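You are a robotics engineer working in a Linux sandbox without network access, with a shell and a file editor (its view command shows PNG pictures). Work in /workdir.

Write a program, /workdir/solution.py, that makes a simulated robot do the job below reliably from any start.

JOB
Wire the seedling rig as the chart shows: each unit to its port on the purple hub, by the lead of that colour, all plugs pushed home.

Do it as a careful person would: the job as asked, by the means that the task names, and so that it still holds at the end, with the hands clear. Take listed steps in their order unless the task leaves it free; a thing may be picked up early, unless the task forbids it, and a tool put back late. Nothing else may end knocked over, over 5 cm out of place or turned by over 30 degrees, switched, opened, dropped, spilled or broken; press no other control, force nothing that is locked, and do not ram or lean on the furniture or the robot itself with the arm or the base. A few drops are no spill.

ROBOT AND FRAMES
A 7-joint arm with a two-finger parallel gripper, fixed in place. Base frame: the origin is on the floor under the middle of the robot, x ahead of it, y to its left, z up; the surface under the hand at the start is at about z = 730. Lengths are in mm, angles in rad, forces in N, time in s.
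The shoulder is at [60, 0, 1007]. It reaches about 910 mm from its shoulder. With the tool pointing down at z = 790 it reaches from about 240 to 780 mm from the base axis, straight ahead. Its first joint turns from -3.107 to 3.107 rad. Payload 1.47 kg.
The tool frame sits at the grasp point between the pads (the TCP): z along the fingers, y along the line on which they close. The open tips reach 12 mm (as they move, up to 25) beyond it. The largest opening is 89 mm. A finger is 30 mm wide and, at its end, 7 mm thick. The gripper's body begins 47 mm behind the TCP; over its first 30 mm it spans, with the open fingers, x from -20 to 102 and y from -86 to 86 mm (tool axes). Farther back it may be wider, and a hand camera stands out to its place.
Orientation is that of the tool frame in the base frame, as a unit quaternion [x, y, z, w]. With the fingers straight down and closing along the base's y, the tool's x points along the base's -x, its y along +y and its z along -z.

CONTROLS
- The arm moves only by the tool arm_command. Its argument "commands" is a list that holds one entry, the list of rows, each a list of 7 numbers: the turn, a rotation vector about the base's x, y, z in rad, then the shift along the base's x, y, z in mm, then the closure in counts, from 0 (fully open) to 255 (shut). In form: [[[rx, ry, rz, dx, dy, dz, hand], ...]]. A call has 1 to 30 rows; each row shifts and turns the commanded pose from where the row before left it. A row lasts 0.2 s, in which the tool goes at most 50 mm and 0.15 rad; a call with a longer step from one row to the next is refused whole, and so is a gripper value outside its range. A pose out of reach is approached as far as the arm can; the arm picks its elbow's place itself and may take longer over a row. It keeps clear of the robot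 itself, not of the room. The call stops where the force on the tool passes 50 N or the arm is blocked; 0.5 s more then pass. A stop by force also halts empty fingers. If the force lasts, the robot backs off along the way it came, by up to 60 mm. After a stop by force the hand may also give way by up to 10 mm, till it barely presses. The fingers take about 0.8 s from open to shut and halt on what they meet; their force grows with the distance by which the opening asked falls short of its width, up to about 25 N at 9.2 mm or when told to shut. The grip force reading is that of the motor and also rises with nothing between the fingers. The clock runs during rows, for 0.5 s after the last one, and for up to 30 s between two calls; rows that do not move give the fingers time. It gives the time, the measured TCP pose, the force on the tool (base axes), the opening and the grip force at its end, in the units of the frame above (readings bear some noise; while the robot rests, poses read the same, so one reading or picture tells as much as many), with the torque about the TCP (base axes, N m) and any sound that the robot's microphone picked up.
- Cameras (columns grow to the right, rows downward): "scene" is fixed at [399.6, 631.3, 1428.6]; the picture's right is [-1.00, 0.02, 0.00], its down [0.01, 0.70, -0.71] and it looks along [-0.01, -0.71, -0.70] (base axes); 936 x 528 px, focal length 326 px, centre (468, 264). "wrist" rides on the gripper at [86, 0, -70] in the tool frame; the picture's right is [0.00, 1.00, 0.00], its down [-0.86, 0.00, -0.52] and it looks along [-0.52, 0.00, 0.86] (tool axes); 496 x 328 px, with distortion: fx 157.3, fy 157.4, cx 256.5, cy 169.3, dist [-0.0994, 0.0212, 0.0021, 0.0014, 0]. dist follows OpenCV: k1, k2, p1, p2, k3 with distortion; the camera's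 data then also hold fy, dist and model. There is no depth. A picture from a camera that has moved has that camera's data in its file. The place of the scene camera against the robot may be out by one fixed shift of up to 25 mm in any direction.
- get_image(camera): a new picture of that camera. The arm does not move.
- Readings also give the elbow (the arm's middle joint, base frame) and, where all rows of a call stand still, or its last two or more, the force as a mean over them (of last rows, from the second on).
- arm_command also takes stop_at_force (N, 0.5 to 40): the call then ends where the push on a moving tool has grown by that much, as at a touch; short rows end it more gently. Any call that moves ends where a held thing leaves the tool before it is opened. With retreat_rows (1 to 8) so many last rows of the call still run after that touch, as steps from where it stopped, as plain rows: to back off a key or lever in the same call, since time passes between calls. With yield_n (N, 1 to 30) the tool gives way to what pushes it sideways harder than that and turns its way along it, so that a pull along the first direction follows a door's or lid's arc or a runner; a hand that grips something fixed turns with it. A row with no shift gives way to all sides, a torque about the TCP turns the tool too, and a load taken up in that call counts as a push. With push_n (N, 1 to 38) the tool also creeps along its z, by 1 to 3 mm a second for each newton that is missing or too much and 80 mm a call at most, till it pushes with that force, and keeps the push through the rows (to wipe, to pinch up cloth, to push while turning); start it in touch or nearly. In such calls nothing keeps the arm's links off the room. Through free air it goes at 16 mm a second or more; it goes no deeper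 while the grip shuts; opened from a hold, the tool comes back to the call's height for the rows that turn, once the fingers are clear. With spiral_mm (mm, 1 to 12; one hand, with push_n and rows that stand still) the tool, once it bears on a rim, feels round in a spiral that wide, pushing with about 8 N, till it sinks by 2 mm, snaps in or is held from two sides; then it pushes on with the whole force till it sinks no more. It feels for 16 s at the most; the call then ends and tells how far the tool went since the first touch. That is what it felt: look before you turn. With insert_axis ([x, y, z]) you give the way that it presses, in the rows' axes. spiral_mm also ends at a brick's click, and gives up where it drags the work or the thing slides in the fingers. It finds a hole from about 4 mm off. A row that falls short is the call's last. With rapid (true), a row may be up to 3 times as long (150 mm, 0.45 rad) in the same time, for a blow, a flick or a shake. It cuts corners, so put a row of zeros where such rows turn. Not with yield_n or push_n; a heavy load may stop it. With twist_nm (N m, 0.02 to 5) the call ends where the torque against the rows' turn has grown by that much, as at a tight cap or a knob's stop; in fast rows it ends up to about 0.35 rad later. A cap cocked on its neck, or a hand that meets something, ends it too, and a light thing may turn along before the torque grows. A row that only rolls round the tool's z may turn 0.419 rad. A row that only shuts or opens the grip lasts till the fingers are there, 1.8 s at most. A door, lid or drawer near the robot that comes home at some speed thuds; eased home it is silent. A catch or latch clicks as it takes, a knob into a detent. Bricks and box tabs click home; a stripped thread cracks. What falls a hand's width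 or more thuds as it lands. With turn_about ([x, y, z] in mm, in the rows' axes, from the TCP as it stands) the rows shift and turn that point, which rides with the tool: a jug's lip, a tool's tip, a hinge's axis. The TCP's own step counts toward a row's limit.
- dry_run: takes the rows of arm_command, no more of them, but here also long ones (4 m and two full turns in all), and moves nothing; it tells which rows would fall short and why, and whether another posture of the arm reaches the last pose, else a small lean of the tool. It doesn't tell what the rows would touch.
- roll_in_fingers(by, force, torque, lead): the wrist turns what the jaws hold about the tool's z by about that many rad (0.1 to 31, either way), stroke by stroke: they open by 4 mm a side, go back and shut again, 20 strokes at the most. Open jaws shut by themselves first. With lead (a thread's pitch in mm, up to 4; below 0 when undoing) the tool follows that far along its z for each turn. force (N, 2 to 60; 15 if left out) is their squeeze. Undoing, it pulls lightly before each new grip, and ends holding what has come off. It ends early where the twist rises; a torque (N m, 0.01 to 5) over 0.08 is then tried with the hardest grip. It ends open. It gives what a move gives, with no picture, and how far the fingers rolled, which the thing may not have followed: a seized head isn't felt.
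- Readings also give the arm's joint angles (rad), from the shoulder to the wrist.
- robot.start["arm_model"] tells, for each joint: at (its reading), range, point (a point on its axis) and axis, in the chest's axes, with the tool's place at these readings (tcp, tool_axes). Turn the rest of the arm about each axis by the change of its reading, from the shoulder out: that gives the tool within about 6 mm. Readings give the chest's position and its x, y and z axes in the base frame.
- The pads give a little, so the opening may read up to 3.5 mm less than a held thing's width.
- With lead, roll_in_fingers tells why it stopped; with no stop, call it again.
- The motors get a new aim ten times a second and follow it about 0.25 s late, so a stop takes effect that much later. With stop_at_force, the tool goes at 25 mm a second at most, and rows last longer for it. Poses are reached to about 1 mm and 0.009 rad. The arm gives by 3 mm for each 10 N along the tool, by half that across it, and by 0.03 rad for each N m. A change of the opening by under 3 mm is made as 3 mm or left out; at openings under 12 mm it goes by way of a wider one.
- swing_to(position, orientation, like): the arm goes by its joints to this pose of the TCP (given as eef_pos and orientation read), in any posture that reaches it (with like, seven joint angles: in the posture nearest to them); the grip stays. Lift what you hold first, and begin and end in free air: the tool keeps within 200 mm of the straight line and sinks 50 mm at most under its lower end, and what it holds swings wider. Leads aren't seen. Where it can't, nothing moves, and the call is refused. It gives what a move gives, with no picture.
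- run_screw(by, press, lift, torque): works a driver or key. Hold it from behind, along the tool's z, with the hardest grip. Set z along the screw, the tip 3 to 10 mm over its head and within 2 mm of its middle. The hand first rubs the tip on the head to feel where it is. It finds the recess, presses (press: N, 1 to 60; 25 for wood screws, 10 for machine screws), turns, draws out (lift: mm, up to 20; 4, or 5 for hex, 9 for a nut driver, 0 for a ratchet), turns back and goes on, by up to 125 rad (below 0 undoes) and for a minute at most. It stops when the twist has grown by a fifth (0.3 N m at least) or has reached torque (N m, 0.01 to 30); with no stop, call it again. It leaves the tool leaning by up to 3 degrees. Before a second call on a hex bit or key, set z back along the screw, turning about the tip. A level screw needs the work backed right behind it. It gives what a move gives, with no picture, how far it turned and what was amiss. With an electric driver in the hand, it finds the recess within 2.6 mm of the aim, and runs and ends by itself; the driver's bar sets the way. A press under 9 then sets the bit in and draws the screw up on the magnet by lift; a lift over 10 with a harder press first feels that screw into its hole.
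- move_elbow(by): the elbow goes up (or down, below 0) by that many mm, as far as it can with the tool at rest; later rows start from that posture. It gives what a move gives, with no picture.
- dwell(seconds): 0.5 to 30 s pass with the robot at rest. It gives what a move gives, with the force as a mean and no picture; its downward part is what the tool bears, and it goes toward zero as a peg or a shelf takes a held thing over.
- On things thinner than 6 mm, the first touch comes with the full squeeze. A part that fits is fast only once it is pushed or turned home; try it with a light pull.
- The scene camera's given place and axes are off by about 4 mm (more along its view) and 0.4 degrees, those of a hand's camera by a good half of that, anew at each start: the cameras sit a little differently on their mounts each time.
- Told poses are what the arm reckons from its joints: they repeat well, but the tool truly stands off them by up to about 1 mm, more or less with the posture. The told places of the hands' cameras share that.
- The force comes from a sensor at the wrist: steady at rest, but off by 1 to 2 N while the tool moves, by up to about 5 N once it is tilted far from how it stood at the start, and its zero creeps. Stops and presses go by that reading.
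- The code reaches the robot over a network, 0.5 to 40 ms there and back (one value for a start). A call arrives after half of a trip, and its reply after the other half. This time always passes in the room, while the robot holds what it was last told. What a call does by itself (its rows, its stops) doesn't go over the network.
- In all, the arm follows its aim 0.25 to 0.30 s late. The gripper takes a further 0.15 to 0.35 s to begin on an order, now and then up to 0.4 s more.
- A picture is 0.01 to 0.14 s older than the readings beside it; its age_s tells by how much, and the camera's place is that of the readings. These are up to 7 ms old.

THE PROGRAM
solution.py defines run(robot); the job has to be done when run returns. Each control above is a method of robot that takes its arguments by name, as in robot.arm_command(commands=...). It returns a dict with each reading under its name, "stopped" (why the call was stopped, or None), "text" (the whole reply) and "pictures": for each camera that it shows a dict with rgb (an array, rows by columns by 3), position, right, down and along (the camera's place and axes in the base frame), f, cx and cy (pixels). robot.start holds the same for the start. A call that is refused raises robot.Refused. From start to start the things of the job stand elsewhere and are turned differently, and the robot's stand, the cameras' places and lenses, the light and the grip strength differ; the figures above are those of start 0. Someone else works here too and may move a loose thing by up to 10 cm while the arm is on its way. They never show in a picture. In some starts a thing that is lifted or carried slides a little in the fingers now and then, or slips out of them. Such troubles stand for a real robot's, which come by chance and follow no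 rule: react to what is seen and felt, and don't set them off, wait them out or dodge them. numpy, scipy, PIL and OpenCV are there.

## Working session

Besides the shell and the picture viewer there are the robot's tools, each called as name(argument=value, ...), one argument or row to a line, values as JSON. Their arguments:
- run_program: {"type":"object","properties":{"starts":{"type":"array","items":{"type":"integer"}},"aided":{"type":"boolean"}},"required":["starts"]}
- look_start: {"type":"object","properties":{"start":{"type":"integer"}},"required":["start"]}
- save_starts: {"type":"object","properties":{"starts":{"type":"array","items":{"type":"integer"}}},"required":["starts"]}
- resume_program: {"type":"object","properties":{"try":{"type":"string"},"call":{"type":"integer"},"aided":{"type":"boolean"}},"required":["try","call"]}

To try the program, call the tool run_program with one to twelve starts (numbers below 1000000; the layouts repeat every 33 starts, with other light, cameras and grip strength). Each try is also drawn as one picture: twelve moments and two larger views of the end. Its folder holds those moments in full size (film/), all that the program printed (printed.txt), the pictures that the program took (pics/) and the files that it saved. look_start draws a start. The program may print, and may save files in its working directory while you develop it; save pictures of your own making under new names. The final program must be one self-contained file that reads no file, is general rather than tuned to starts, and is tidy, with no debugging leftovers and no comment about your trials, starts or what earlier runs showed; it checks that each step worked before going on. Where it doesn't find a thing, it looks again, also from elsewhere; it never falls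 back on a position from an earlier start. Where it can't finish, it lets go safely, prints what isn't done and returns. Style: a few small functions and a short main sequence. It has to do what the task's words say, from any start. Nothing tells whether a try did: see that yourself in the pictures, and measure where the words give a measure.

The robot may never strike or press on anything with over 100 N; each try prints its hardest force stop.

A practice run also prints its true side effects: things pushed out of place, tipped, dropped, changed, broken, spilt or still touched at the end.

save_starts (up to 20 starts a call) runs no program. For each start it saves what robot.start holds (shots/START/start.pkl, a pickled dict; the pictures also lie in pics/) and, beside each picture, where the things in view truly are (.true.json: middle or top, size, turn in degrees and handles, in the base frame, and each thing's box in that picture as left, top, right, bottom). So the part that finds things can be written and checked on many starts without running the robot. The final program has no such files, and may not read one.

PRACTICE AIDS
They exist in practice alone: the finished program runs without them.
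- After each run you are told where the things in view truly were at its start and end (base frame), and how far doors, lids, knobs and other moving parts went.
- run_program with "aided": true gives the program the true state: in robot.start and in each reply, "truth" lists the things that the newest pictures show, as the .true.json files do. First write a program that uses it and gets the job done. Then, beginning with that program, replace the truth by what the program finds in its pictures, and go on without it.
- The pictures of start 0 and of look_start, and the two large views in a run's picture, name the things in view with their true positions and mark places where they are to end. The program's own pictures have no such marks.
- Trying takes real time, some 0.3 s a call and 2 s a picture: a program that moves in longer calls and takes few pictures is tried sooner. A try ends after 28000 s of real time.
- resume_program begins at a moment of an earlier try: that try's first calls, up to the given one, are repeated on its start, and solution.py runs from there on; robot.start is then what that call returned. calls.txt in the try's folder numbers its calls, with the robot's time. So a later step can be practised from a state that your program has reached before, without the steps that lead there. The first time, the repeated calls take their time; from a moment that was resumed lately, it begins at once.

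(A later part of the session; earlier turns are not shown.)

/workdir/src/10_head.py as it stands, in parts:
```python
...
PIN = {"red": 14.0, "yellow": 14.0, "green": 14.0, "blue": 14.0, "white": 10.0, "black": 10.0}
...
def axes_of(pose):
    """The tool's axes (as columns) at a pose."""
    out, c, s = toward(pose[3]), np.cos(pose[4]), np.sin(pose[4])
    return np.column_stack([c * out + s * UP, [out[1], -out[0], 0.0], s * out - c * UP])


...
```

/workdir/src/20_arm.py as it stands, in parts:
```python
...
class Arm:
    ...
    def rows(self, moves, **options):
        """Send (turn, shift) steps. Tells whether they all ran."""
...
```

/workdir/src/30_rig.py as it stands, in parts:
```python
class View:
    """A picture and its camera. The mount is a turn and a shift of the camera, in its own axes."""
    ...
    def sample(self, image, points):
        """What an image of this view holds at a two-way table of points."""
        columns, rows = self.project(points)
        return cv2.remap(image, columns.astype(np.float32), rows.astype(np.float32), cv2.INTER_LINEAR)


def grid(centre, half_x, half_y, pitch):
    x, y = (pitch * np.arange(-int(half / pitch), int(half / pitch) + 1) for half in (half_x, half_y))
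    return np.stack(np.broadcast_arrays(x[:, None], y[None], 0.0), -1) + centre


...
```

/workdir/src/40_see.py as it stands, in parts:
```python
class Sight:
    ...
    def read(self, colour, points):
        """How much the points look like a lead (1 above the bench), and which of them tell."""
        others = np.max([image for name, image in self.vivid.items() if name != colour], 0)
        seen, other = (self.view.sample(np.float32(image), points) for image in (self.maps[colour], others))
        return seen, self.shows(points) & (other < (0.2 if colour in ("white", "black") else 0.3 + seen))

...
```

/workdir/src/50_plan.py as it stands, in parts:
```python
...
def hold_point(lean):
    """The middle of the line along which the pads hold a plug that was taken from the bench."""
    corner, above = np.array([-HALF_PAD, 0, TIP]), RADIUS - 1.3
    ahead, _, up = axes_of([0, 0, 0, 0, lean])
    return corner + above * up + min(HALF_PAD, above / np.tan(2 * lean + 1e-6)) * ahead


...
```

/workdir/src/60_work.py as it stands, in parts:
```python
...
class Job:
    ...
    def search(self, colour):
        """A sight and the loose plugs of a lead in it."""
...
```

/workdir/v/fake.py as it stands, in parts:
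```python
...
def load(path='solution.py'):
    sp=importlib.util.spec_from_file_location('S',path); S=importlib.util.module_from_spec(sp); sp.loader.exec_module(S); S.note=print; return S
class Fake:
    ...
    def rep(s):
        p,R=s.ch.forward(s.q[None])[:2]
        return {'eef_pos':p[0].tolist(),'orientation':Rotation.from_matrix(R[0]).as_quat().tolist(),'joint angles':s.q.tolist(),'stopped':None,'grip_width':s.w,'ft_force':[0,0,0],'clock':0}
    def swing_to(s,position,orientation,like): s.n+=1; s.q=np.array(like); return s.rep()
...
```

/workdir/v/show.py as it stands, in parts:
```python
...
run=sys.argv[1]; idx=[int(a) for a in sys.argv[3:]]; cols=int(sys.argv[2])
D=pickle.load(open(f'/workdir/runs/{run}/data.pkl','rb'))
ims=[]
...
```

View /workdir/runs/011_start0/film.png

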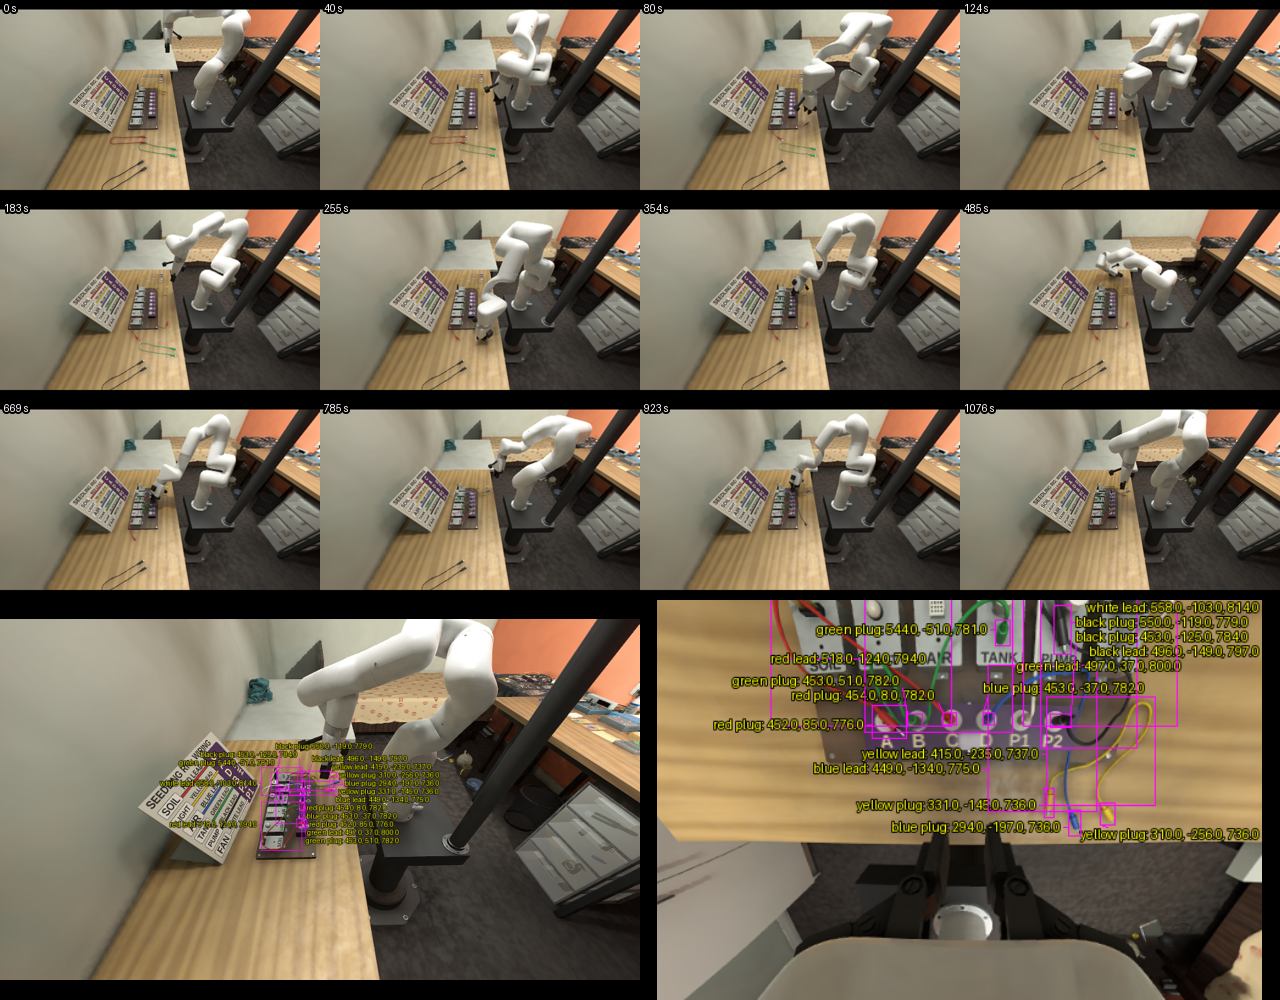

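```bash
cd /workdir && for s in 0 1; do grep -v '^  #' runs/011_start$s/log.txt | grep -E '^(PLUG|hover|TROUBLE|EVENT)' | cut -c1-130 | tail -n $((s==0?17:70)); echo; done
```

```text
hover true(0.7,-21.3,70.0 h-2.81 tilt1) tip [0.5, -22.1, 44.6]
EVENT #397 snap 
TROUBLE blue the plug would not lie right
TROUBLE black no place was found to lay the plug
PLUG red C (-121.1,183.9,6 h-1.98 s0.97) heading -2.54
hover true(0.5,21.7,69.0 h-2.72 tilt1) tip [0.1, 21.6, 44.2]
EVENT #511 snap 
EVENT #545 thud stopped in row 14: the held thing left the tool; the commanded pose is now the measured one
TROUBLE red the plug was lost or caught on the way
TROUBLE yellow no place was found to lay the plug
TROUBLE blue the plug would not lie right
PLUG black P2 (-120.0,238.5,6 h-1.22 s0.96) heading -2.29
hover true(-1.1,-109.4,68.0 h-2.32 tilt2) tip [-0.7, -110.1, 44.5]
EVENT #676 snap 
PLUG black PUMP (-123.5,123.4,6 h1.13 s0.96) heading 2.54
hover true(91.9,-109.1,68.0 h-1.81 tilt1) tip [91.7, -108.7, 44.8]
TROUBLE black the pin did not find the hole

PLUG red C (-122.4,60.6,6 h-1.54 s0.98) heading -2.29
hover true(-0.7,20.2,70.0 h-2.41 tilt9) tip [0.2, 21.3, 44.7]
TROUBLE red the plug did not snap in
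PLUG yellow A (-124.7,162.9,6 h1.09 s0.98) heading 2.29
hover true(-0.5,109.3,68.0 h2.88 tilt1) tip [0.1, 109.8, 43.9]
EVENT #183 snap 
TROUBLE yellow the plug doesn't lie where it did
PLUG green B (-124.5,322.1,6 h2.33 s0.96) heading 2.29
hover true(0.1,66.2,70.0 h2.48 tilt1) tip [0.0, 67.2, 45.1]
EVENT #264 snap 
PLUG green TANK (-131.1,257.4,6 h1.50 s0.96) heading 2.54
hover true(91.1,-36.5,71.0 h-0.32 tilt1) tip [91.9, -36.5, 44.5]
EVENT #335 snap 
TROUBLE white the plug doesn't lie where it did
PLUG blue D (-120.9,-362.1,6 h1.61 s0.97) heading 2.29
hover true(-0.1,-20.1,72.0 h2.34 tilt7) tip [0.5, -21.0, 45.5]
EVENT #414 snap 
TROUBLE blue the plug would not lie right
PLUG black P2 (-152.0,428.8,6 h1.90 s0.94) heading 2.29
hover true(-0.3,-112.0,68.0 h2.37 tilt0) tip [-1.1, -110.7, 44.0]
EVENT #543 snap 
TROUBLE black the plug would not lie right
PLUG red C (-121.1,157.9,6 h1.59 s0.98) heading 2.29
hover true(0.7,24.5,92.0 h2.69 tilt16) tip [4.0, 21.9, 62.5]
TROUBLE red the hand is not where it was sent
TROUBLE yellow no loose plug was found
TROUBLE white the plug doesn't lie where it did
PLUG blue AIR (-142.8,-179.2,6 h-1.22 s0.96) heading -2.54
hover true(91.3,34.2,67.0 h1.76 tilt5) tip [91.4, 35.3, 45.5]
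TROUBLE blue the pin did not find the hole
PLUG black PUMP (-121.2,117.1,6 h1.68 s0.95) heading 2.54
hover true(92.4,-108.6,67.0 h0.80 tilt1) tip [92.0, -108.3, 45.0]
TROUBLE black the pin did not find the hole
```

```bash
cd /workdir && awk '/^PLUG black PUMP/{f=1} f' runs/011_start0/log.txt | grep -E '^(tap|TROUBLE)' | cut -c1-100 | head -8; echo; awk '/^PLUG red C/{f=1} f' runs/011_start1/log.txt | grep -v '^  #' | head -34 | cut -c1-120; echo; awk '/^PLUG yellow A/{f=1} f' runs/011_start1/log.txt | grep -v '^  #' | head -42 | cut -c1-150; grep -B3 'lie where' runs/011_start1/log.txt | grep close | cut -c1-150; grep -B12 'EVENT #545' runs/011_start0/log.txt | cut -c1-150 | grep -v '^  #5[34][0-3]'
```

```text
tap [0.0, 0.0, 0.0] [-0.24, 0.23, -1.19, 0.0, -0.0] [0.0, 0.1, 0.6]
tap [-1.5, 1.0, 0.0] [-1.14, 1.33, -1.59, 0.0, -0.0] [0.4, 0.2, 0.7]
tap [-1.6, -0.8, 0.0] [-1.74, -0.27, -1.09, 0.0, -0.0] [0.0, 0.5, 1.3]
tap [-0.1, -1.8, 0.0] [-0.43, -2.57, -0.79, -0.0, 0.0] [-0.5, 0.9, 0.5]
tap [1.5, -1.0, 0.0] [1.56, -1.36, -0.69, -0.0, 0.0] [-1.0, 0.4, 0.8]
tap [1.6, 0.8, 0.0] [1.46, 0.34, -0.59, -0.0, 0.0] [-0.1, 0.2, 0.4]
tap [0.1, 1.8, 0.0] [0.36, 1.33, -1.09, -0.0, 0.0] [-0.7, -0.0, 0.4]
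tap [-2.9, 2.0, 0.0] [-2.75, 2.72, -0.49, 0.0, -0.0] [-0.4, 0.1, 1.4]

PLUG red C (-122.4,60.6,6 h-1.54 s0.98) heading -2.29
close look (-122.8,59.5,6 h-1.55 s0.98) planned (-122.4,60.6,6 h-1.54 s0.98) true(-122.2,57.3,7.0 h-1.57 tilt80)
touch [0.02, 0.2, -0.74, 0.0, -0.0]
grip 12.0 [-0.19, 0.27, 0.36, -0.0, -0.0]
hover true(-0.7,20.2,70.0 h-2.41 tilt9) tip [0.2, 21.3, 44.7]
tap [0.0, 0.0, 0.0] [0.75, 0.61, -0.33, -0.01, 0.0] [0.2, -0.1, 0.4]
tap [-1.2, -1.4, 0.0] [-1.17, -2.15, -2.83, -0.01, 0.0] [0.8, -0.1, 0.4]
push [-14.66, 4.5, 84.5, -2.3, -0.52] [0.8, -0.1, 0.4] left 11.2
push [-14.73, 4.57, 84.4, -2.3, -0.52] [0.6, -1.2, 2.0] left 11.1
push [-14.66, 4.5, 84.2, -2.3, -0.52] [-0.3, -0.9, 3.6] left 10.9
push [-14.66, 4.36, 83.9, -2.3, -0.53] [-1.1, -0.9, 5.2] left 10.6
push [-14.52, 4.36, 83.5, -2.29, -0.53] [-1.6, -0.8, 6.6] left 10.2
push [-14.45, 4.43, 83.2, -2.29, -0.53] [-1.2, -0.5, 8.0] left 9.9
push [-14.23, 4.5, 82.7, -2.29, -0.53] [-2.0, -0.6, 9.8] left 9.4
push [-14.45, 4.43, 82.7, -2.29, -0.53] [-0.0, -0.0, 8.8] left 9.4
push [-14.52, 4.36, 82.7, -2.29, -0.53] [-1.1, -0.3, 10.8] left 9.4
push [-14.52, 4.36, 82.4, -2.29, -0.54] [-1.4, -0.5, 11.8] left 9.1
push [-14.02, 4.43, 81.9, -2.29, -0.54] [-2.1, -0.5, 13.4] left 8.6
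push [-14.09, 4.36, 81.8, -2.29, -0.54] [-0.7, -0.0, 13.2] left 8.5
push [-14.16, 4.43, 81.2, -2.29, -0.54] [-0.7, 0.2, 13.8] left 7.9
push [-13.88, 4.57, 80.8, -2.29, -0.54] [-1.6, -0.0, 15.8] left 7.5
push [-13.95, 4.5, 80.5, -2.29, -0.54] [-0.8, 0.2, 17.0] left 7.2
push [-13.6, 5.13, 79.9, -2.29, -0.54] [-0.2, 0.6, 17.2] left 6.6
push [-13.17, 5.56, 79.0, -2.29, -0.54] [-0.6, 0.6, 18.0] left 5.7
push [-13.24, 5.49, 79.0, -2.29, -0.55] [-0.1, 0.7, 18.2] left 5.7
TROUBLE red the plug did not snap in
search yellow [-114.0, -131.0] ['(-113.6,-130.8,6 h2.55 s0.97)', '(-134.0,-162.8,6 h2.55 s0.97)']
mess [0.0, 0.0]
LAY yellow (-113.6,-130.8,6 h2.55 s0.97) to (-120.0,-60.0,6 h1.57 s1.00) lean 0.0
close look (-113.2,-130.8,6 h2.55 s0.94) planned (-113.6,-130.8,6 h2.55 s0.97) true(-115.6,-129.4,6.0 h2.56 tilt90)
touch [0.19, 0.09, -0.3, -6.28, 0.0]
grip 12.0 [-0.02, 0.02, 0.9, -6.28, 0.0]
search yellow [-120.0, -60.0] ['(-120.9,-59.0,6 h2.25 s0.97)', '(-165.5,-154.5,6 h2.88 s0.96)']
mess [0.0, 0.0]

PLUG yellow A (-124.7,162.9,6 h1.09 s0.98) heading 2.29
close look (-123.9,162.2,6 h1.07 s0.97) planned (-124.7,162.9,6 h1.09 s0.98) true(-123.4,163.3,6.0 h1.10 tilt90)
touch [0.38, -0.09, -0.74, 0.0, 0.0]
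grip 12.0 [-0.82, -0.3, 0.26, -0.0, 0.0]
hover true(-0.5,109.3,68.0 h2.88 tilt1) tip [0.1, 109.8, 43.9]
tap [0.0, 0.0, 0.0] [0.85, -0.02, -0.43, -0.0, 0.0] [0.8, -0.1, 0.7]
tap [-1.2, 1.4, 0.0] [-0.85, 1.97, 0.67, -0.01, 0.0] [-0.0, -0.1, 0.5]
tap [-1.8, -0.4, 0.0] [-1.21, -0.51, 0.67, -0.01, 0.0] [-0.0, 0.0, 0.6]
tap [-0.6, -1.7, 0.0] [-0.78, -1.22, 0.77, -0.01, 0.0] [0.2, 0.0, 1.1]
tap [1.2, -1.4, 0.0] [1.13, -1.01, -0.63, -0.01, 0.0] [0.2, 0.6, 0.3]
tap [1.8, 0.4, 0.0] [1.83, -0.44, -2.63, -0.01, 0.0] [-0.0, -0.3, 1.1]
push [-11.66, 124.91, 84.7, 2.28, -0.52] [-0.0, -0.3, 1.1] left 11.4
push [-11.66, 124.91, 84.7, 2.28, -0.52] [-0.6, -0.6, 2.8] left 11.4
push [-11.66, 125.05, 84.3, 2.28, -0.52] [-1.2, -0.8, 3.9] left 11.0
push [-11.73, 125.12, 83.7, 2.28, -0.52] [-1.5, -0.8, 5.1] left 10.4
push [-11.8, 125.05, 83.6, 2.28, -0.52] [-0.5, -0.6, 5.3] left 10.3
push [-11.87, 125.12, 82.8, 2.28, -0.52] [0.5, -1.1, 3.5] left 9.5
push [-12.22, 125.05, 80.1, 2.29, -0.53] [-1.1, -0.8, 5.5] left 6.8
push [-12.29, 124.98, 80.1, 2.29, -0.53] [-0.5, -0.7, 5.6] left 6.8
push [-12.29, 124.98, 79.3, 2.29, -0.53] [-1.4, -0.9, 8.0] left 6.0
push [-12.36, 125.06, 79.1, 2.29, -0.53] [-1.7, -1.1, 8.6] left 5.8
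push [-12.29, 124.98, 78.8, 2.29, -0.53] [-2.8, -0.6, 10.1] left 5.5
push [-12.43, 125.13, 78.9, 2.29, -0.53] [-0.7, -0.6, 9.7] left 5.6
push [-12.43, 125.13, 78.7, 2.29, -0.53] [-1.0, -0.8, 11.0] left 5.4
push [-12.43, 125.13, 78.4, 2.29, -0.53] [-2.2, -0.5, 12.3] left 5.1
push [-12.58, 124.7, 78.3, 2.29, -0.53] [-0.7, 0.2, 12.2] left 5.0
push [-12.65, 124.77, 78.1, 2.29, -0.53] [-0.6, -0.8, 13.3] left 4.8
push [-12.58, 124.84, 77.9, 2.29, -0.53] [-1.7, -0.4, 14.8] left 4.6
EVENT #183 snap 
push [-12.72, 124.84, 73.6, 2.29, -0.53] [-0.0, 0.4, 10.1] left 0.3
search yellow [-125.0, 163.0] ['(27.1,98.4,18 h2.70 s0.95)']
mess [0.33000001311302185]
LAY yellow (27.1,98.4,18 h2.70 s0.95) to (-120.0,-40.0,6 h-1.57 s1.00) lean 0.0
close look (13.9,85.2,18 h0.00 s0.00) planned (27.1,98.4,18 h2.70 s0.95) true(0.9,109.3,51.0 h2.86 tilt0)
TROUBLE yellow the plug doesn't lie where it did
search green [-136.0, 256.0] ['(-138.3,254.4,6 h3.12 s0.96)', '(-134.0,220.4,6 h-3.07 s0.96)']
mess [0.0, 0.0]
LAY green (-138.3,254.4,6 h3.12 s0.96) to (-120.0,320.0,6 h1.20 s1.00) lean 0.0
close look (-138.7,254.0,6 h3.12 s0.96) planned (-138.3,254.4,6 h3.12 s0.96) true(-140.2,253.9,6.0 h3.12 tilt90)
touch [0.1, 0.22, -0.2, -6.28, 0.0]
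grip 12.0 [-0.11, 0.15, 0.8, -6.28, 0.0]
search green [-120.0, 320.0] ['(-124.5,322.1,6 h2.33 s0.96)', '(-136.9,218.5,6 h-3.11 s0.95)']
close look (13.9,85.2,18 h0.00 s0.00) planned (27.1,98.4,18 h2.70 s0.95) true(0.9,109.3,51.0 h2.86 tilt0)
close look (-107.2,-222.4,6 h2.98 s0.67) planned (-104.6,-222.4,6 h2.98 s0.95) 
close look (-108.0,-222.4,6 h3.00 s0.68) planned (-104.6,-222.0,6 h2.99 s0.93) 
  #537 swing   t 711.0 real 588 [550.4, 282.1, 889.0] F [-0.6, 0.3, -0.3] w 24.0 q [0.48, 0.39, 0.05, 1.75, -0.02, 1.0, 1.39]  
  #538 arm_c 3  t 712.1 real 588 [550.5, 282.0, 806.5] F [0.1, 0.4, -0.5] w 24.0 q [0.48, 0.52, 0.04, 1.82, -0.03, 0.81, 1.39]  
  #539 pic wrist 80
close look (95.9,297.7,6 h2.25 s0.97) planned (97.0,296.6,6 h2.29 s0.98) true(95.7,297.9,8.0 h-0.70 tilt73)
touch [0.4, 0.54, -0.46, -6.28, -0.0]
  #544 arm_c 1  t 720.2 real 594 [549.5, 282.1, 756.2] F [0.13, 0.18, -0.09] w 12.0 q [0.49, 0.61, 0.03, 1.84, -0.03, 0.7, 1.43]  
grip 12.0 [-0.69, -0.66, 0.64, -6.28, -0.0]
  #545 arm_c 18  t 723.5 real 600 [333.8, 266.1, 878.3] F [-0.2, 0.1, -0.1] w 0.0 q [0.61, -0.17, 0.16, 2.49, 0.03, 0.81, 2.32] thud stopped in row 14
EVENT #545 thud stopped in row 14: the held thing left the tool; the commanded pose is now the measured one
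```

```bash
cd /workdir && cat > v/hand.py <<'E'
import pickle,sys,re,cv2,numpy as np
sys.path.insert(0,'v')
from fake import *
S=load(); rows=[]
for run in sys.argv[1:]:
    D=pickle.load(open(f'runs/{run}/data.pkl','rb')); L=open(f'runs/{run}/log.txt').read().split('\n')
    for i,l in enumerate(L):
        if l.startswith('PLUG'): col=l.split()[1]
        if l.startswith('hover'):
            k=int(L[i-1].split()[-1]); t=[]
            for j in (k-2,k-1,k):
                e=D['log'][j]; v=S.View(e['pic'],D['origin'],D['frame'],D['mount']); st=e['state']
                P=(np.array(st['eef_pos'])-D['origin'])@D['frame']; R=D['frame'].T@Rotation.from_quat(st['orientation']).as_matrix()
                way=R@S.axes_of([0,0,0,0,S.TAKE])[0]; c=P+R@S.hold_point(S.TAKE)+S.BEHIND*way
                a,b,_=np.moveaxis(S.grid([0,0,0],38,11,0.35),-1,0)
                im=v.sample(v.rgb,c-a[...,None]*way+b[...,None]*R[:,1]); im=(255*(im/255)**0.7)[...,::-1].astype(np.uint8).copy()
                for m in (13+S.PIN[col],13,-13): y=int((38-m)/.35); cv2.line(im,(0,y),(10,y),(255,0,255))
                t.append(im)
            im=np.hstack(t); cv2.putText(im,col+' '+re.search(r'tilt\d+',l+' tilt99').group(),(2,10),0,0.4,(255,0,255)); rows.append(im)
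while len(rows)%8: rows.append(np.zeros_like(rows[0]))
cv2.imwrite('v/a.png',np.vstack([np.hstack(rows[i:i+8]) for i in range(0,len(rows),8)]))
E
python v/hand.py 011_start0 011_start1
```

```text
(no output)
```

View /workdir/v/a.png

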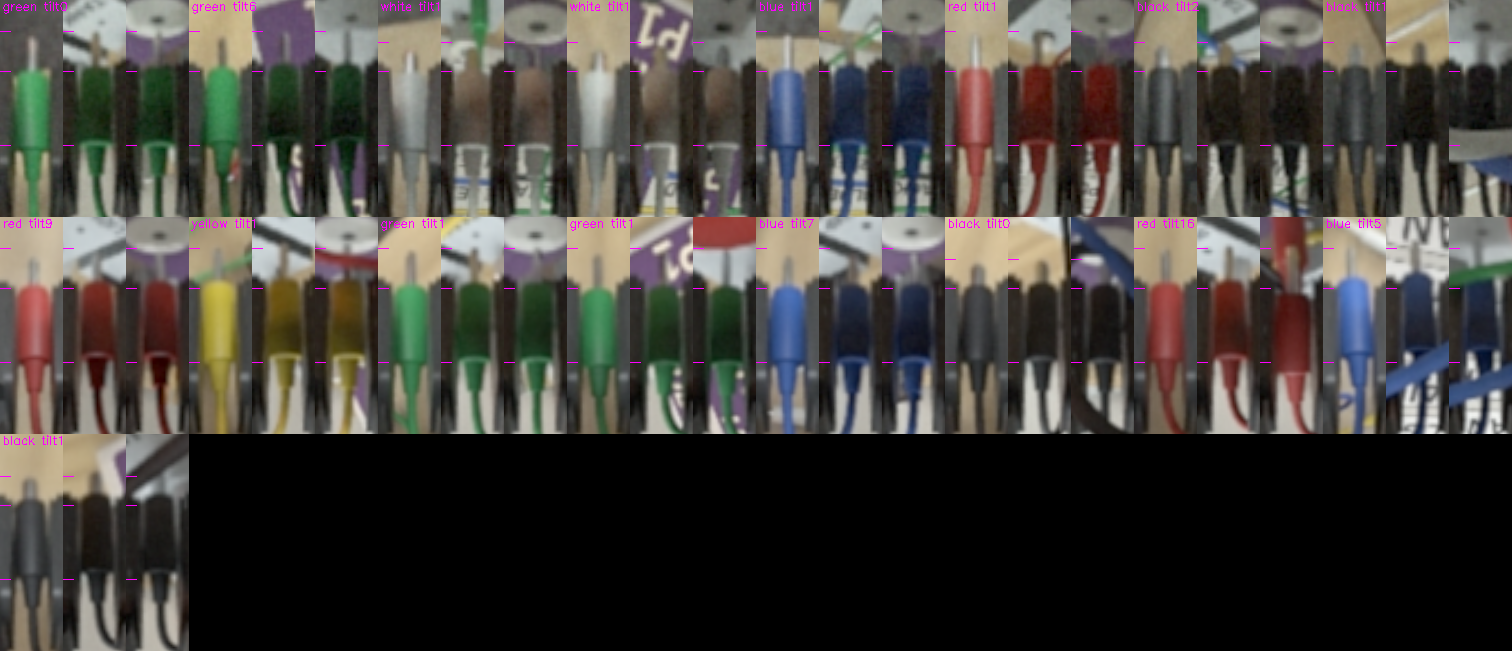

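```bash
cd /workdir && cat b.sh && wc -l src/*.py && cat src/10_head.py src/20_arm.py
```

```text
#!/bin/bash
cd /workdir; python - <<'P'
import glob
parts=[open(f).read().strip('\n') for f in sorted(glob.glob('src/[0-9]*.py'))]
open('solution.py','w').write('\n\n\n'.join(parts+[open('src/dev.py').read()]))
final='\n'.join(l for l in '\n\n\n'.join(parts).split('\n') if not l.endswith('# DEV'))+'\n'
open('final.py','w').write(final)
P
python -m py_compile solution.py final.py; python -m pyflakes final.py 2>/dev/null; wc -l final.py
  111 src/10_head.py
  261 src/20_arm.py
  121 src/30_rig.py
   86 src/40_see.py
   86 src/50_plan.py
  178 src/60_work.py
   55 src/dev.py
   21 src/x_collect.py
  919 total
"""Wire the seedling rig.

The sockets face up and the leads lie flat. A plug is therefore taken with the hand leaning far
over its cord, swung upright and pushed in by feel until it snaps. A plug that can't be taken that
way where it lies is first laid on the free strip of bench in front of the rig.

Once the rig is found, all is reckoned in its frame: x from the row of ports toward the units, y to
the left, z up from the bench. A pose is (x, y, z, heading, lean) of the TCP: the hand camera is on
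the side of the heading, and with a positive lean the fingers point that way.
"""
import itertools
from collections import namedtuple

import cv2
import numpy as np
from scipy.optimize import least_squares
from scipy.spatial.transform import Rotation

# The chart: lead, unit, port.
CHART = [("red", "SOIL", "C"), ("yellow", "LIGHT", "A"), ("green", "TANK", "B"),
         ("white", "FAN", "P1"), ("blue", "AIR", "D"), ("black", "PUMP", "P2")]

# The rig.
BENCH_Z, BOARD, DECK = 730.0, 12.0, 40.0
PORTS = {name: np.array([0.0, 110 - 44 * i, DECK]) for i, name in enumerate("A B C D P1 P2".split())}
UNITS = {name: np.array([91.0, 180 - 72 * i, DECK])
         for i, name in enumerate("SOIL LIGHT AIR TANK PUMP FAN".split())}
SOCKETS = {**PORTS, **UNITS}

# A plug: the radius and length of its body, the length of its strain relief and of its pin.
RADIUS, BODY, RELIEF = 6.0, 26.0, 10.0
PIN = {"red": 14.0, "yellow": 14.0, "green": 14.0, "blue": 14.0, "white": 10.0, "black": 10.0}
Plug = namedtuple("Plug", "place heading score")

# How a colour differs from the bench's (see shades), and the share of that which greys reach too.
HUES = {"red": (0.69, 0.24, 0.05), "yellow": (-0.02, -0.55, 0.05), "green": (-0.83, -0.21, 0.15),
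        "blue": (-0.42, 0.77, 0.4), "grey": (-0.16, 0.28, 0.0)}

# The hand, in the tool frame.
TIP, HALF_PAD = 24.3, 15.0
HAND = np.array([(x, side * y, z) for side in (-1, 0, 1) for x, y, z in [
    (18, 45, -15), (-18, 45, -15), (10, 65, -50), (-10, 65, -50), (24, 45, -47), (-24, 45, -47),
    (-55, 25, -80), (-55, 25, -120), (100, 14, -66), (112, 14, -86), (79, 14, -78),
    (37, 45, -150), (-37, 45, -150)]], float)

# The lean for taking a plug that is to be pushed in, how far behind its middle it is then held,
# and the opening with which the fingers come and go.
TAKE, BEHIND, OPEN = np.radians(60), 9.5, 24.0

UP = np.array([0.0, 0.0, 1.0])


class Trouble(Exception):
    """A step that could not be done as planned."""


def toward(heading):
    return np.array([np.cos(heading), np.sin(heading), 0.0])


def wrap(angle):
    return (angle + np.pi) % (2 * np.pi) - np.pi


def turn(vector):
    return Rotation.from_rotvec(vector).as_matrix()


def axes_of(pose):
    """The tool's axes (as columns) at a pose."""
    out, c, s = toward(pose[3]), np.cos(pose[4]), np.sin(pose[4])
    return np.column_stack([c * out + s * UP, [out[1], -out[0], 0.0], s * out - c * UP])


def pose_with(point, place, heading, lean):
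    """The pose that brings a point of the tool frame to a place."""
    pose = np.array([0.0, 0.0, 0.0, heading, lean])
    pose[:3] = place - axes_of(pose) @ point
    return pose


def raised(pose, by):
    return pose + [0, 0, by, 0, 0]


def steps(poses, stride=35.0):
    """The way through some poses, cut into rows."""
    way = []
    for a, b in zip(poses, poses[1:]):
        count = int(max(np.linalg.norm((b - a)[:3]) / stride, np.linalg.norm((b - a)[3:]) / 0.13)) + 1
        way += [a + (b - a) * (i + 1) / count for i in range(count)]
    return way


def ground(points, reach=0.0):
    """The height of the highest part of the rig within reach of each point."""
    x, y = points[..., 0], np.abs(points[..., 1])
    height = np.zeros(x.shape)
    for front, back, side, top in [(-53, 137, 222, BOARD), (-37, 19, 141, DECK), (63, 135, 208, DECK),
                                   (110, 135, 205, 84)]:
        height[(x > front - reach) & (x < back + reach) & (y < side + reach)] = top
    return height


def headroom(points, reach=0.0):
    """How far each point is above the rig, the bench and the leaning chart behind the rig."""
    behind = points[..., 0] + reach - 150
    chart = np.where((behind > 0) & (np.abs(points[..., 1]) < 340 + reach), np.minimum(2 * behind, 290), 0)
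    return points[..., 2] - np.maximum(ground(points, reach), chart)


class Chain:
    """The arm's joints. Postures come in batches, so that many can be tried at once."""

    def __init__(self, start, origin, frame):
        model, chest = start["arm_model"], np.array(start["chest position"])
        self.zero, self.limits = np.array(model["at"]), np.array(model["range"])
        self.limits[1:4] = [(-1.0, 1.7), (-1.6, 1.6), (0.55, 3.0)]
        self.points = (np.array(model["point"]) + chest - origin) @ frame
        self.axes = np.array(model["axis"]) @ frame
        self.axes /= np.linalg.norm(self.axes, axis=1)[:, None]
        self.tcp = (np.array(model["tcp"]) + chest - origin) @ frame
        self.tool = frame.T @ np.array(model["tool_axes"]).T
        self.shoulder, self.yaw = self.points[0], np.arctan2(frame[1, 0], frame[0, 0])
        self.pole = (np.array([-100.0, 175.0, 0.0]) - origin) @ frame

    def forward(self, postures):
        """The TCP, the tool's axes, and a point and the axis of each joint."""
        count = len(postures)
        turns = turn((self.axes * (postures - self.zero)[..., None]).reshape(-1, 3)).reshape(count, 7, 3, 3)
        axes, shift, points, ways = np.tile(np.eye(3), (count, 1, 1)), np.zeros((count, 3)), [], []
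        for i in range(7):
            points.append(axes @ self.points[i] + shift)
            ways.append(axes @ self.axes[i])
            axes = axes @ turns[:, i]
            shift = points[-1] - axes @ self.points[i]
        return axes @ self.tcp + shift, axes @ self.tool, np.stack(points, 1), np.stack(ways, 1)

    def approach(self, postures, pose, rounds):
        """Least joint motion toward a pose, as the arm itself moves. Also tells who got there."""
        goal = axes_of(pose)
        for _ in range(rounds):
            tcp, tool, points, ways = self.forward(postures)
            spin = Rotation.from_matrix(goal @ tool.transpose(0, 2, 1)).as_rotvec()
            error = np.hstack([(pose[:3] - tcp) / 300, spin])
            jacobian = np.concatenate([np.cross(ways, tcp[:, None] - points) / 300, ways], 2)
            square = jacobian.transpose(0, 2, 1) @ jacobian + 3e-4 * np.eye(6)
            change = (jacobian @ np.linalg.solve(square, error[..., None]))[..., 0]
            change /= np.maximum(1, np.abs(change).max(1) / 0.5)[:, None]
            postures = np.clip(postures + change, *self.limits.T)
        return postures, np.linalg.norm(error, axis=1) < 0.004

    def ease(self, postures):
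        """How far (rad) each posture is from a joint's end; below 0 if the arm would hit something."""
        tcp, tool, points, _ = self.forward(postures)
        hand = tcp[:, None] + HAND @ tool.transpose(0, 2, 1)
        wrist = np.stack([points[:, 5], points[:, 6], tcp - 250 * tool[:, :, 2]], 1)
        clear = (headroom(hand, 4).min(1) > 8) & (headroom(wrist, 50).min(1) > 70)
        for parts, gap in ((hand, 120), (wrist, 150)):
            off = parts - self.shoulder
            off[..., 2] = np.maximum(off[..., 2] - 40, 0)
            clear &= np.linalg.norm(off, axis=2).min(1) > gap
        parts = np.concatenate([hand, wrist, points[:, 3:4]], 1)
        clear &= np.linalg.norm((parts - self.pole)[..., :2], axis=2).min(1) > 130
        room = np.minimum(postures - self.limits[:, 0], self.limits[:, 1] - postures).min(1)
        return np.where(clear, room, -1.0)

    def follow(self, postures, way):
        """Where each posture ends along a way, and its least ease on it."""
        postures, ease = postures.copy(), np.ones(len(postures))
        for pose in way:
            alive = np.flatnonzero(ease > 0)
            if not len(alive):
                break
            after, reached = self.approach(postures[alive], pose, 3)
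            smooth = reached & (np.abs(after - postures[alive]).max(1) < 0.45)
            ease[alive] = np.minimum(ease[alive], np.where(smooth, self.ease(after), -1.0))
            postures[alive] = after
        return postures, ease

    def postures(self, pose, present):
        """A spread of postures that reach a pose."""
        out = pose[:3] - 200 * axes_of(pose)[:, 2] - self.shoulder
        bearing = np.arctan2(out[1], out[0]) + self.yaw
        seeds = [(bearing - elbow, 0.3, elbow, 2.0, roll, bend, spin) for elbow, roll, bend, spin
                 in itertools.product((-0.6, 0, 0.6), (-1.4, 0, 1.4), (-0.7, 1.0), (-2.0, 0, 2.0))]
        found, reached = self.approach(np.array([present] + seeds), pose, 25)
        return found[reached & (self.ease(found) > 0.05)]


class Arm:
    """The robot's controls, in the frame of the rig."""

    def __init__(self, robot):
        self.robot, self.state, self.closure, self.sounds = robot, robot.start, 0, ""
        self.mount, self.tint = np.zeros(6), np.zeros(3)
        self.set_frame(BENCH_Z * UP, 0.0)

    def set_frame(self, origin, yaw):
        self.origin, self.frame = origin, turn(yaw * UP)
        self.chain = Chain(self.robot.start, origin, self.frame)
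        self.aim = self.place, self.axes

    @property
    def place(self):
        return (np.array(self.state["eef_pos"]) - self.origin) @ self.frame

    @property
    def axes(self):
        return self.frame.T @ Rotation.from_quat(self.state["orientation"]).as_matrix()

    @property
    def pose(self):
        axes = self.axes
        return np.array([*self.place, np.arctan2(axes[0, 1], -axes[1, 1]), np.arctan2(axes[2, 0], -axes[2, 2])])

    @property
    def posture(self):
        return np.array(self.state["joint angles"])

    @property
    def force(self):
        return np.array(self.state.get("mean force", self.state["ft_force"])) @ self.frame

    @property
    def width(self):
        return self.state["grip_width"]

    def take(self, reply):
        self.state = reply
        self.sounds += str(reply.get("heard", ""))
        if reply["stopped"]:
            self.aim = self.place, self.axes

    def rows(self, moves, **options):
        """Send (turn, shift) steps. Tells whether they all ran."""
        for first in range(0, len(moves), 30):
            rows = []
            for spin, shift in moves[first:first + 30]:
                self.aim = self.aim[0] + shift, turn(spin) @ self.aim[1]
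                rows.append([*map(float, self.frame @ spin), *map(float, self.frame @ shift), self.closure])
            self.take(self.robot.arm_command(commands=[rows], **options))
            if self.state["stopped"]:
                return False
        return True

    def shift(self, by, count=1, **options):
        return self.rows([(np.zeros(3), np.asarray(by, float) / count)] * count, **options)

    def rest(self, count=2, **options):
        return self.shift([0, 0, 0], count, **options)

    def open_to(self, width):
        self.closure = int(round(255 * (1 - width / 89)))
        self.rest(1)

    def way_to(self, poses, stride=35.0):
        """The rows' poses from here through the given ones; the first turn goes the short way round."""
        here = self.pose
        here[3] = poses[0][3] + wrap(here[3] - poses[0][3])
        return steps([here, *poses], stride)

    def go(self, *poses, stride=35.0, **options):
        """Move along straight lines. Tells whether the move ran to its end."""
        (place, axes), moves = self.aim, []
        for pose in self.way_to(poses, stride):
            spin, shift = Rotation.from_matrix(axes_of(pose) @ axes.T).as_rotvec(), pose[:3] - place
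            parts = int(max(np.linalg.norm(spin) / 0.148, np.linalg.norm(shift) / 49)) + 1
            moves += [(spin / parts, shift / parts)] * parts
            place, axes = pose[:3], axes_of(pose)
        return self.rows(moves, **options)

    def settle(self, pose):
        """Take out the last millimetre."""
        for _ in range(3):
            spin, shift = Rotation.from_matrix(axes_of(pose) @ self.axes.T).as_rotvec(), pose[:3] - self.place
            if np.linalg.norm(shift) > 8 or np.linalg.norm(spin) > 0.1:
                raise Trouble("the hand is not where it was sent")
            if np.linalg.norm(shift) < 0.5 and np.linalg.norm(spin) < 0.008:
                return
            self.rows([(0.8 * spin, 0.8 * shift)])

    def swing(self, posture):
        """Go to a posture by the joints. Tells whether the move ran to its end."""
        tcp, tool = (part[0] for part in self.chain.forward(posture[None])[:2])
        self.take(self.robot.swing_to(position=(self.origin + self.frame @ tcp).tolist(), like=posture.tolist(),
                                      orientation=Rotation.from_matrix(self.frame @ tool).as_quat().tolist()))
        if not self.state["stopped"]:
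            self.aim = tcp, tool
        return not self.state["stopped"]

    def look(self):
        picture = self.robot.get_image(camera="wrist")["pictures"]["wrist"]
        return View(picture, self.origin, self.frame, self.mount)


def lowest(pose):
    """The height of the hand's lowest point at a pose."""
    parts = np.vstack([HAND, [(HALF_PAD, 0, TIP), (-HALF_PAD, 0, TIP)]])
    return pose[2] + (parts @ axes_of(pose)[2]).min()


def aloft(pose, height=135.0):
    """The pose, raised if need be till the hand clears the plugs and cords that stand on the rig."""
    return raised(pose, max(0.0, height - lowest(pose)))


def best_posture(arm, pose, way=()):
    """The (cost, posture) for a pose from which a way can be followed, or None."""
    starts = arm.chain.postures(pose, arm.posture)
    if not len(starts):
        return None
    ease = np.minimum(arm.chain.follow(starts, way)[1], arm.chain.ease(starts))
    cost = 0.15 * np.abs(starts - arm.posture).max(1) + 0.3 * np.abs(starts[:, 2]) + 4 * np.maximum(0.35 - ease, 0)
    cost[ease < 0.08] = np.inf
    return (cost.min(), starts[cost.argmin()]) if np.isfinite(cost.min()) else None


def routes(chain, ends):
    """Each (lift, postures) that joins two (pose, posture) ends by swings that stay above the cords."""
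    for lift, perched in itertools.product((0, 60, 140), (False, True)):
        first, last = (chain.follow(posture[None], steps([pose, raised(pose, lift)]))[0][0] for pose, posture in ends)
        perch = (first + last) / 2
        perch[1:4] = (-0.1, 0.0, 1.6)
        route = [first, perch, last] if perched else [first, last]
        between = np.vstack([np.linspace(a, b, 14)[1:] for a, b in zip(route, route[1:])])
        tcp, tool = chain.forward(between)[:2]
        hand = tcp[:, None] + np.vstack([HAND, TIP * UP]) @ tool.transpose(0, 2, 1)
        if hand[..., 2].min() > 115 and headroom(hand, 20).min() > 30 and chain.ease(between).min() >= 0:
            yield lift, route[1:]


def travel(arm, pose, posture):
    """Bring the empty hand to a pose that is aloft, in the given posture."""
    for attempt in range(4):
        if lowest(arm.pose) < 130:
            arm.go(aloft(arm.pose))
        found = routes(arm.chain, ((arm.pose, arm.posture), (pose, posture)))
        lift, route = next(itertools.islice(found, attempt, None), (0, []))
        try:
            if lift:
                arm.go(raised(arm.pose, lift))
            if not route or not all(arm.swing(stage) for stage in route):
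                continue
        except arm.robot.Refused:
            continue
        if np.linalg.norm(arm.place - pose[:3]) < 3 or arm.go(pose) and np.linalg.norm(arm.place - pose[:3]) < 5:
            return
    raise Trouble("the arm found no way there")


def look_at(arm, spot, height=250.0, headings=None):
    """A picture from above a spot."""
    options = []
    for lean in (0.2, 0.5, 0.8):
        for heading in np.arange(8) * np.pi / 4 if headings is None else headings:
            eye = np.array([*spot[:2], height]) - toward(heading) * height * np.tan(lean - 0.2) * 0.8
            pose = aloft(pose_with(np.array([86.0, 0, -70]), eye, heading, lean))
            found = best_posture(arm, pose)
            if found:
                options.append((found[0] + lean, pose, found[1]))
        if options:
            break
    for _, pose, posture in sorted(options, key=lambda option: option[0])[:3]:
        try:
            travel(arm, pose, posture)
            return arm.look()
        except Trouble:
            continue
    raise Trouble("the camera can't get there")
```

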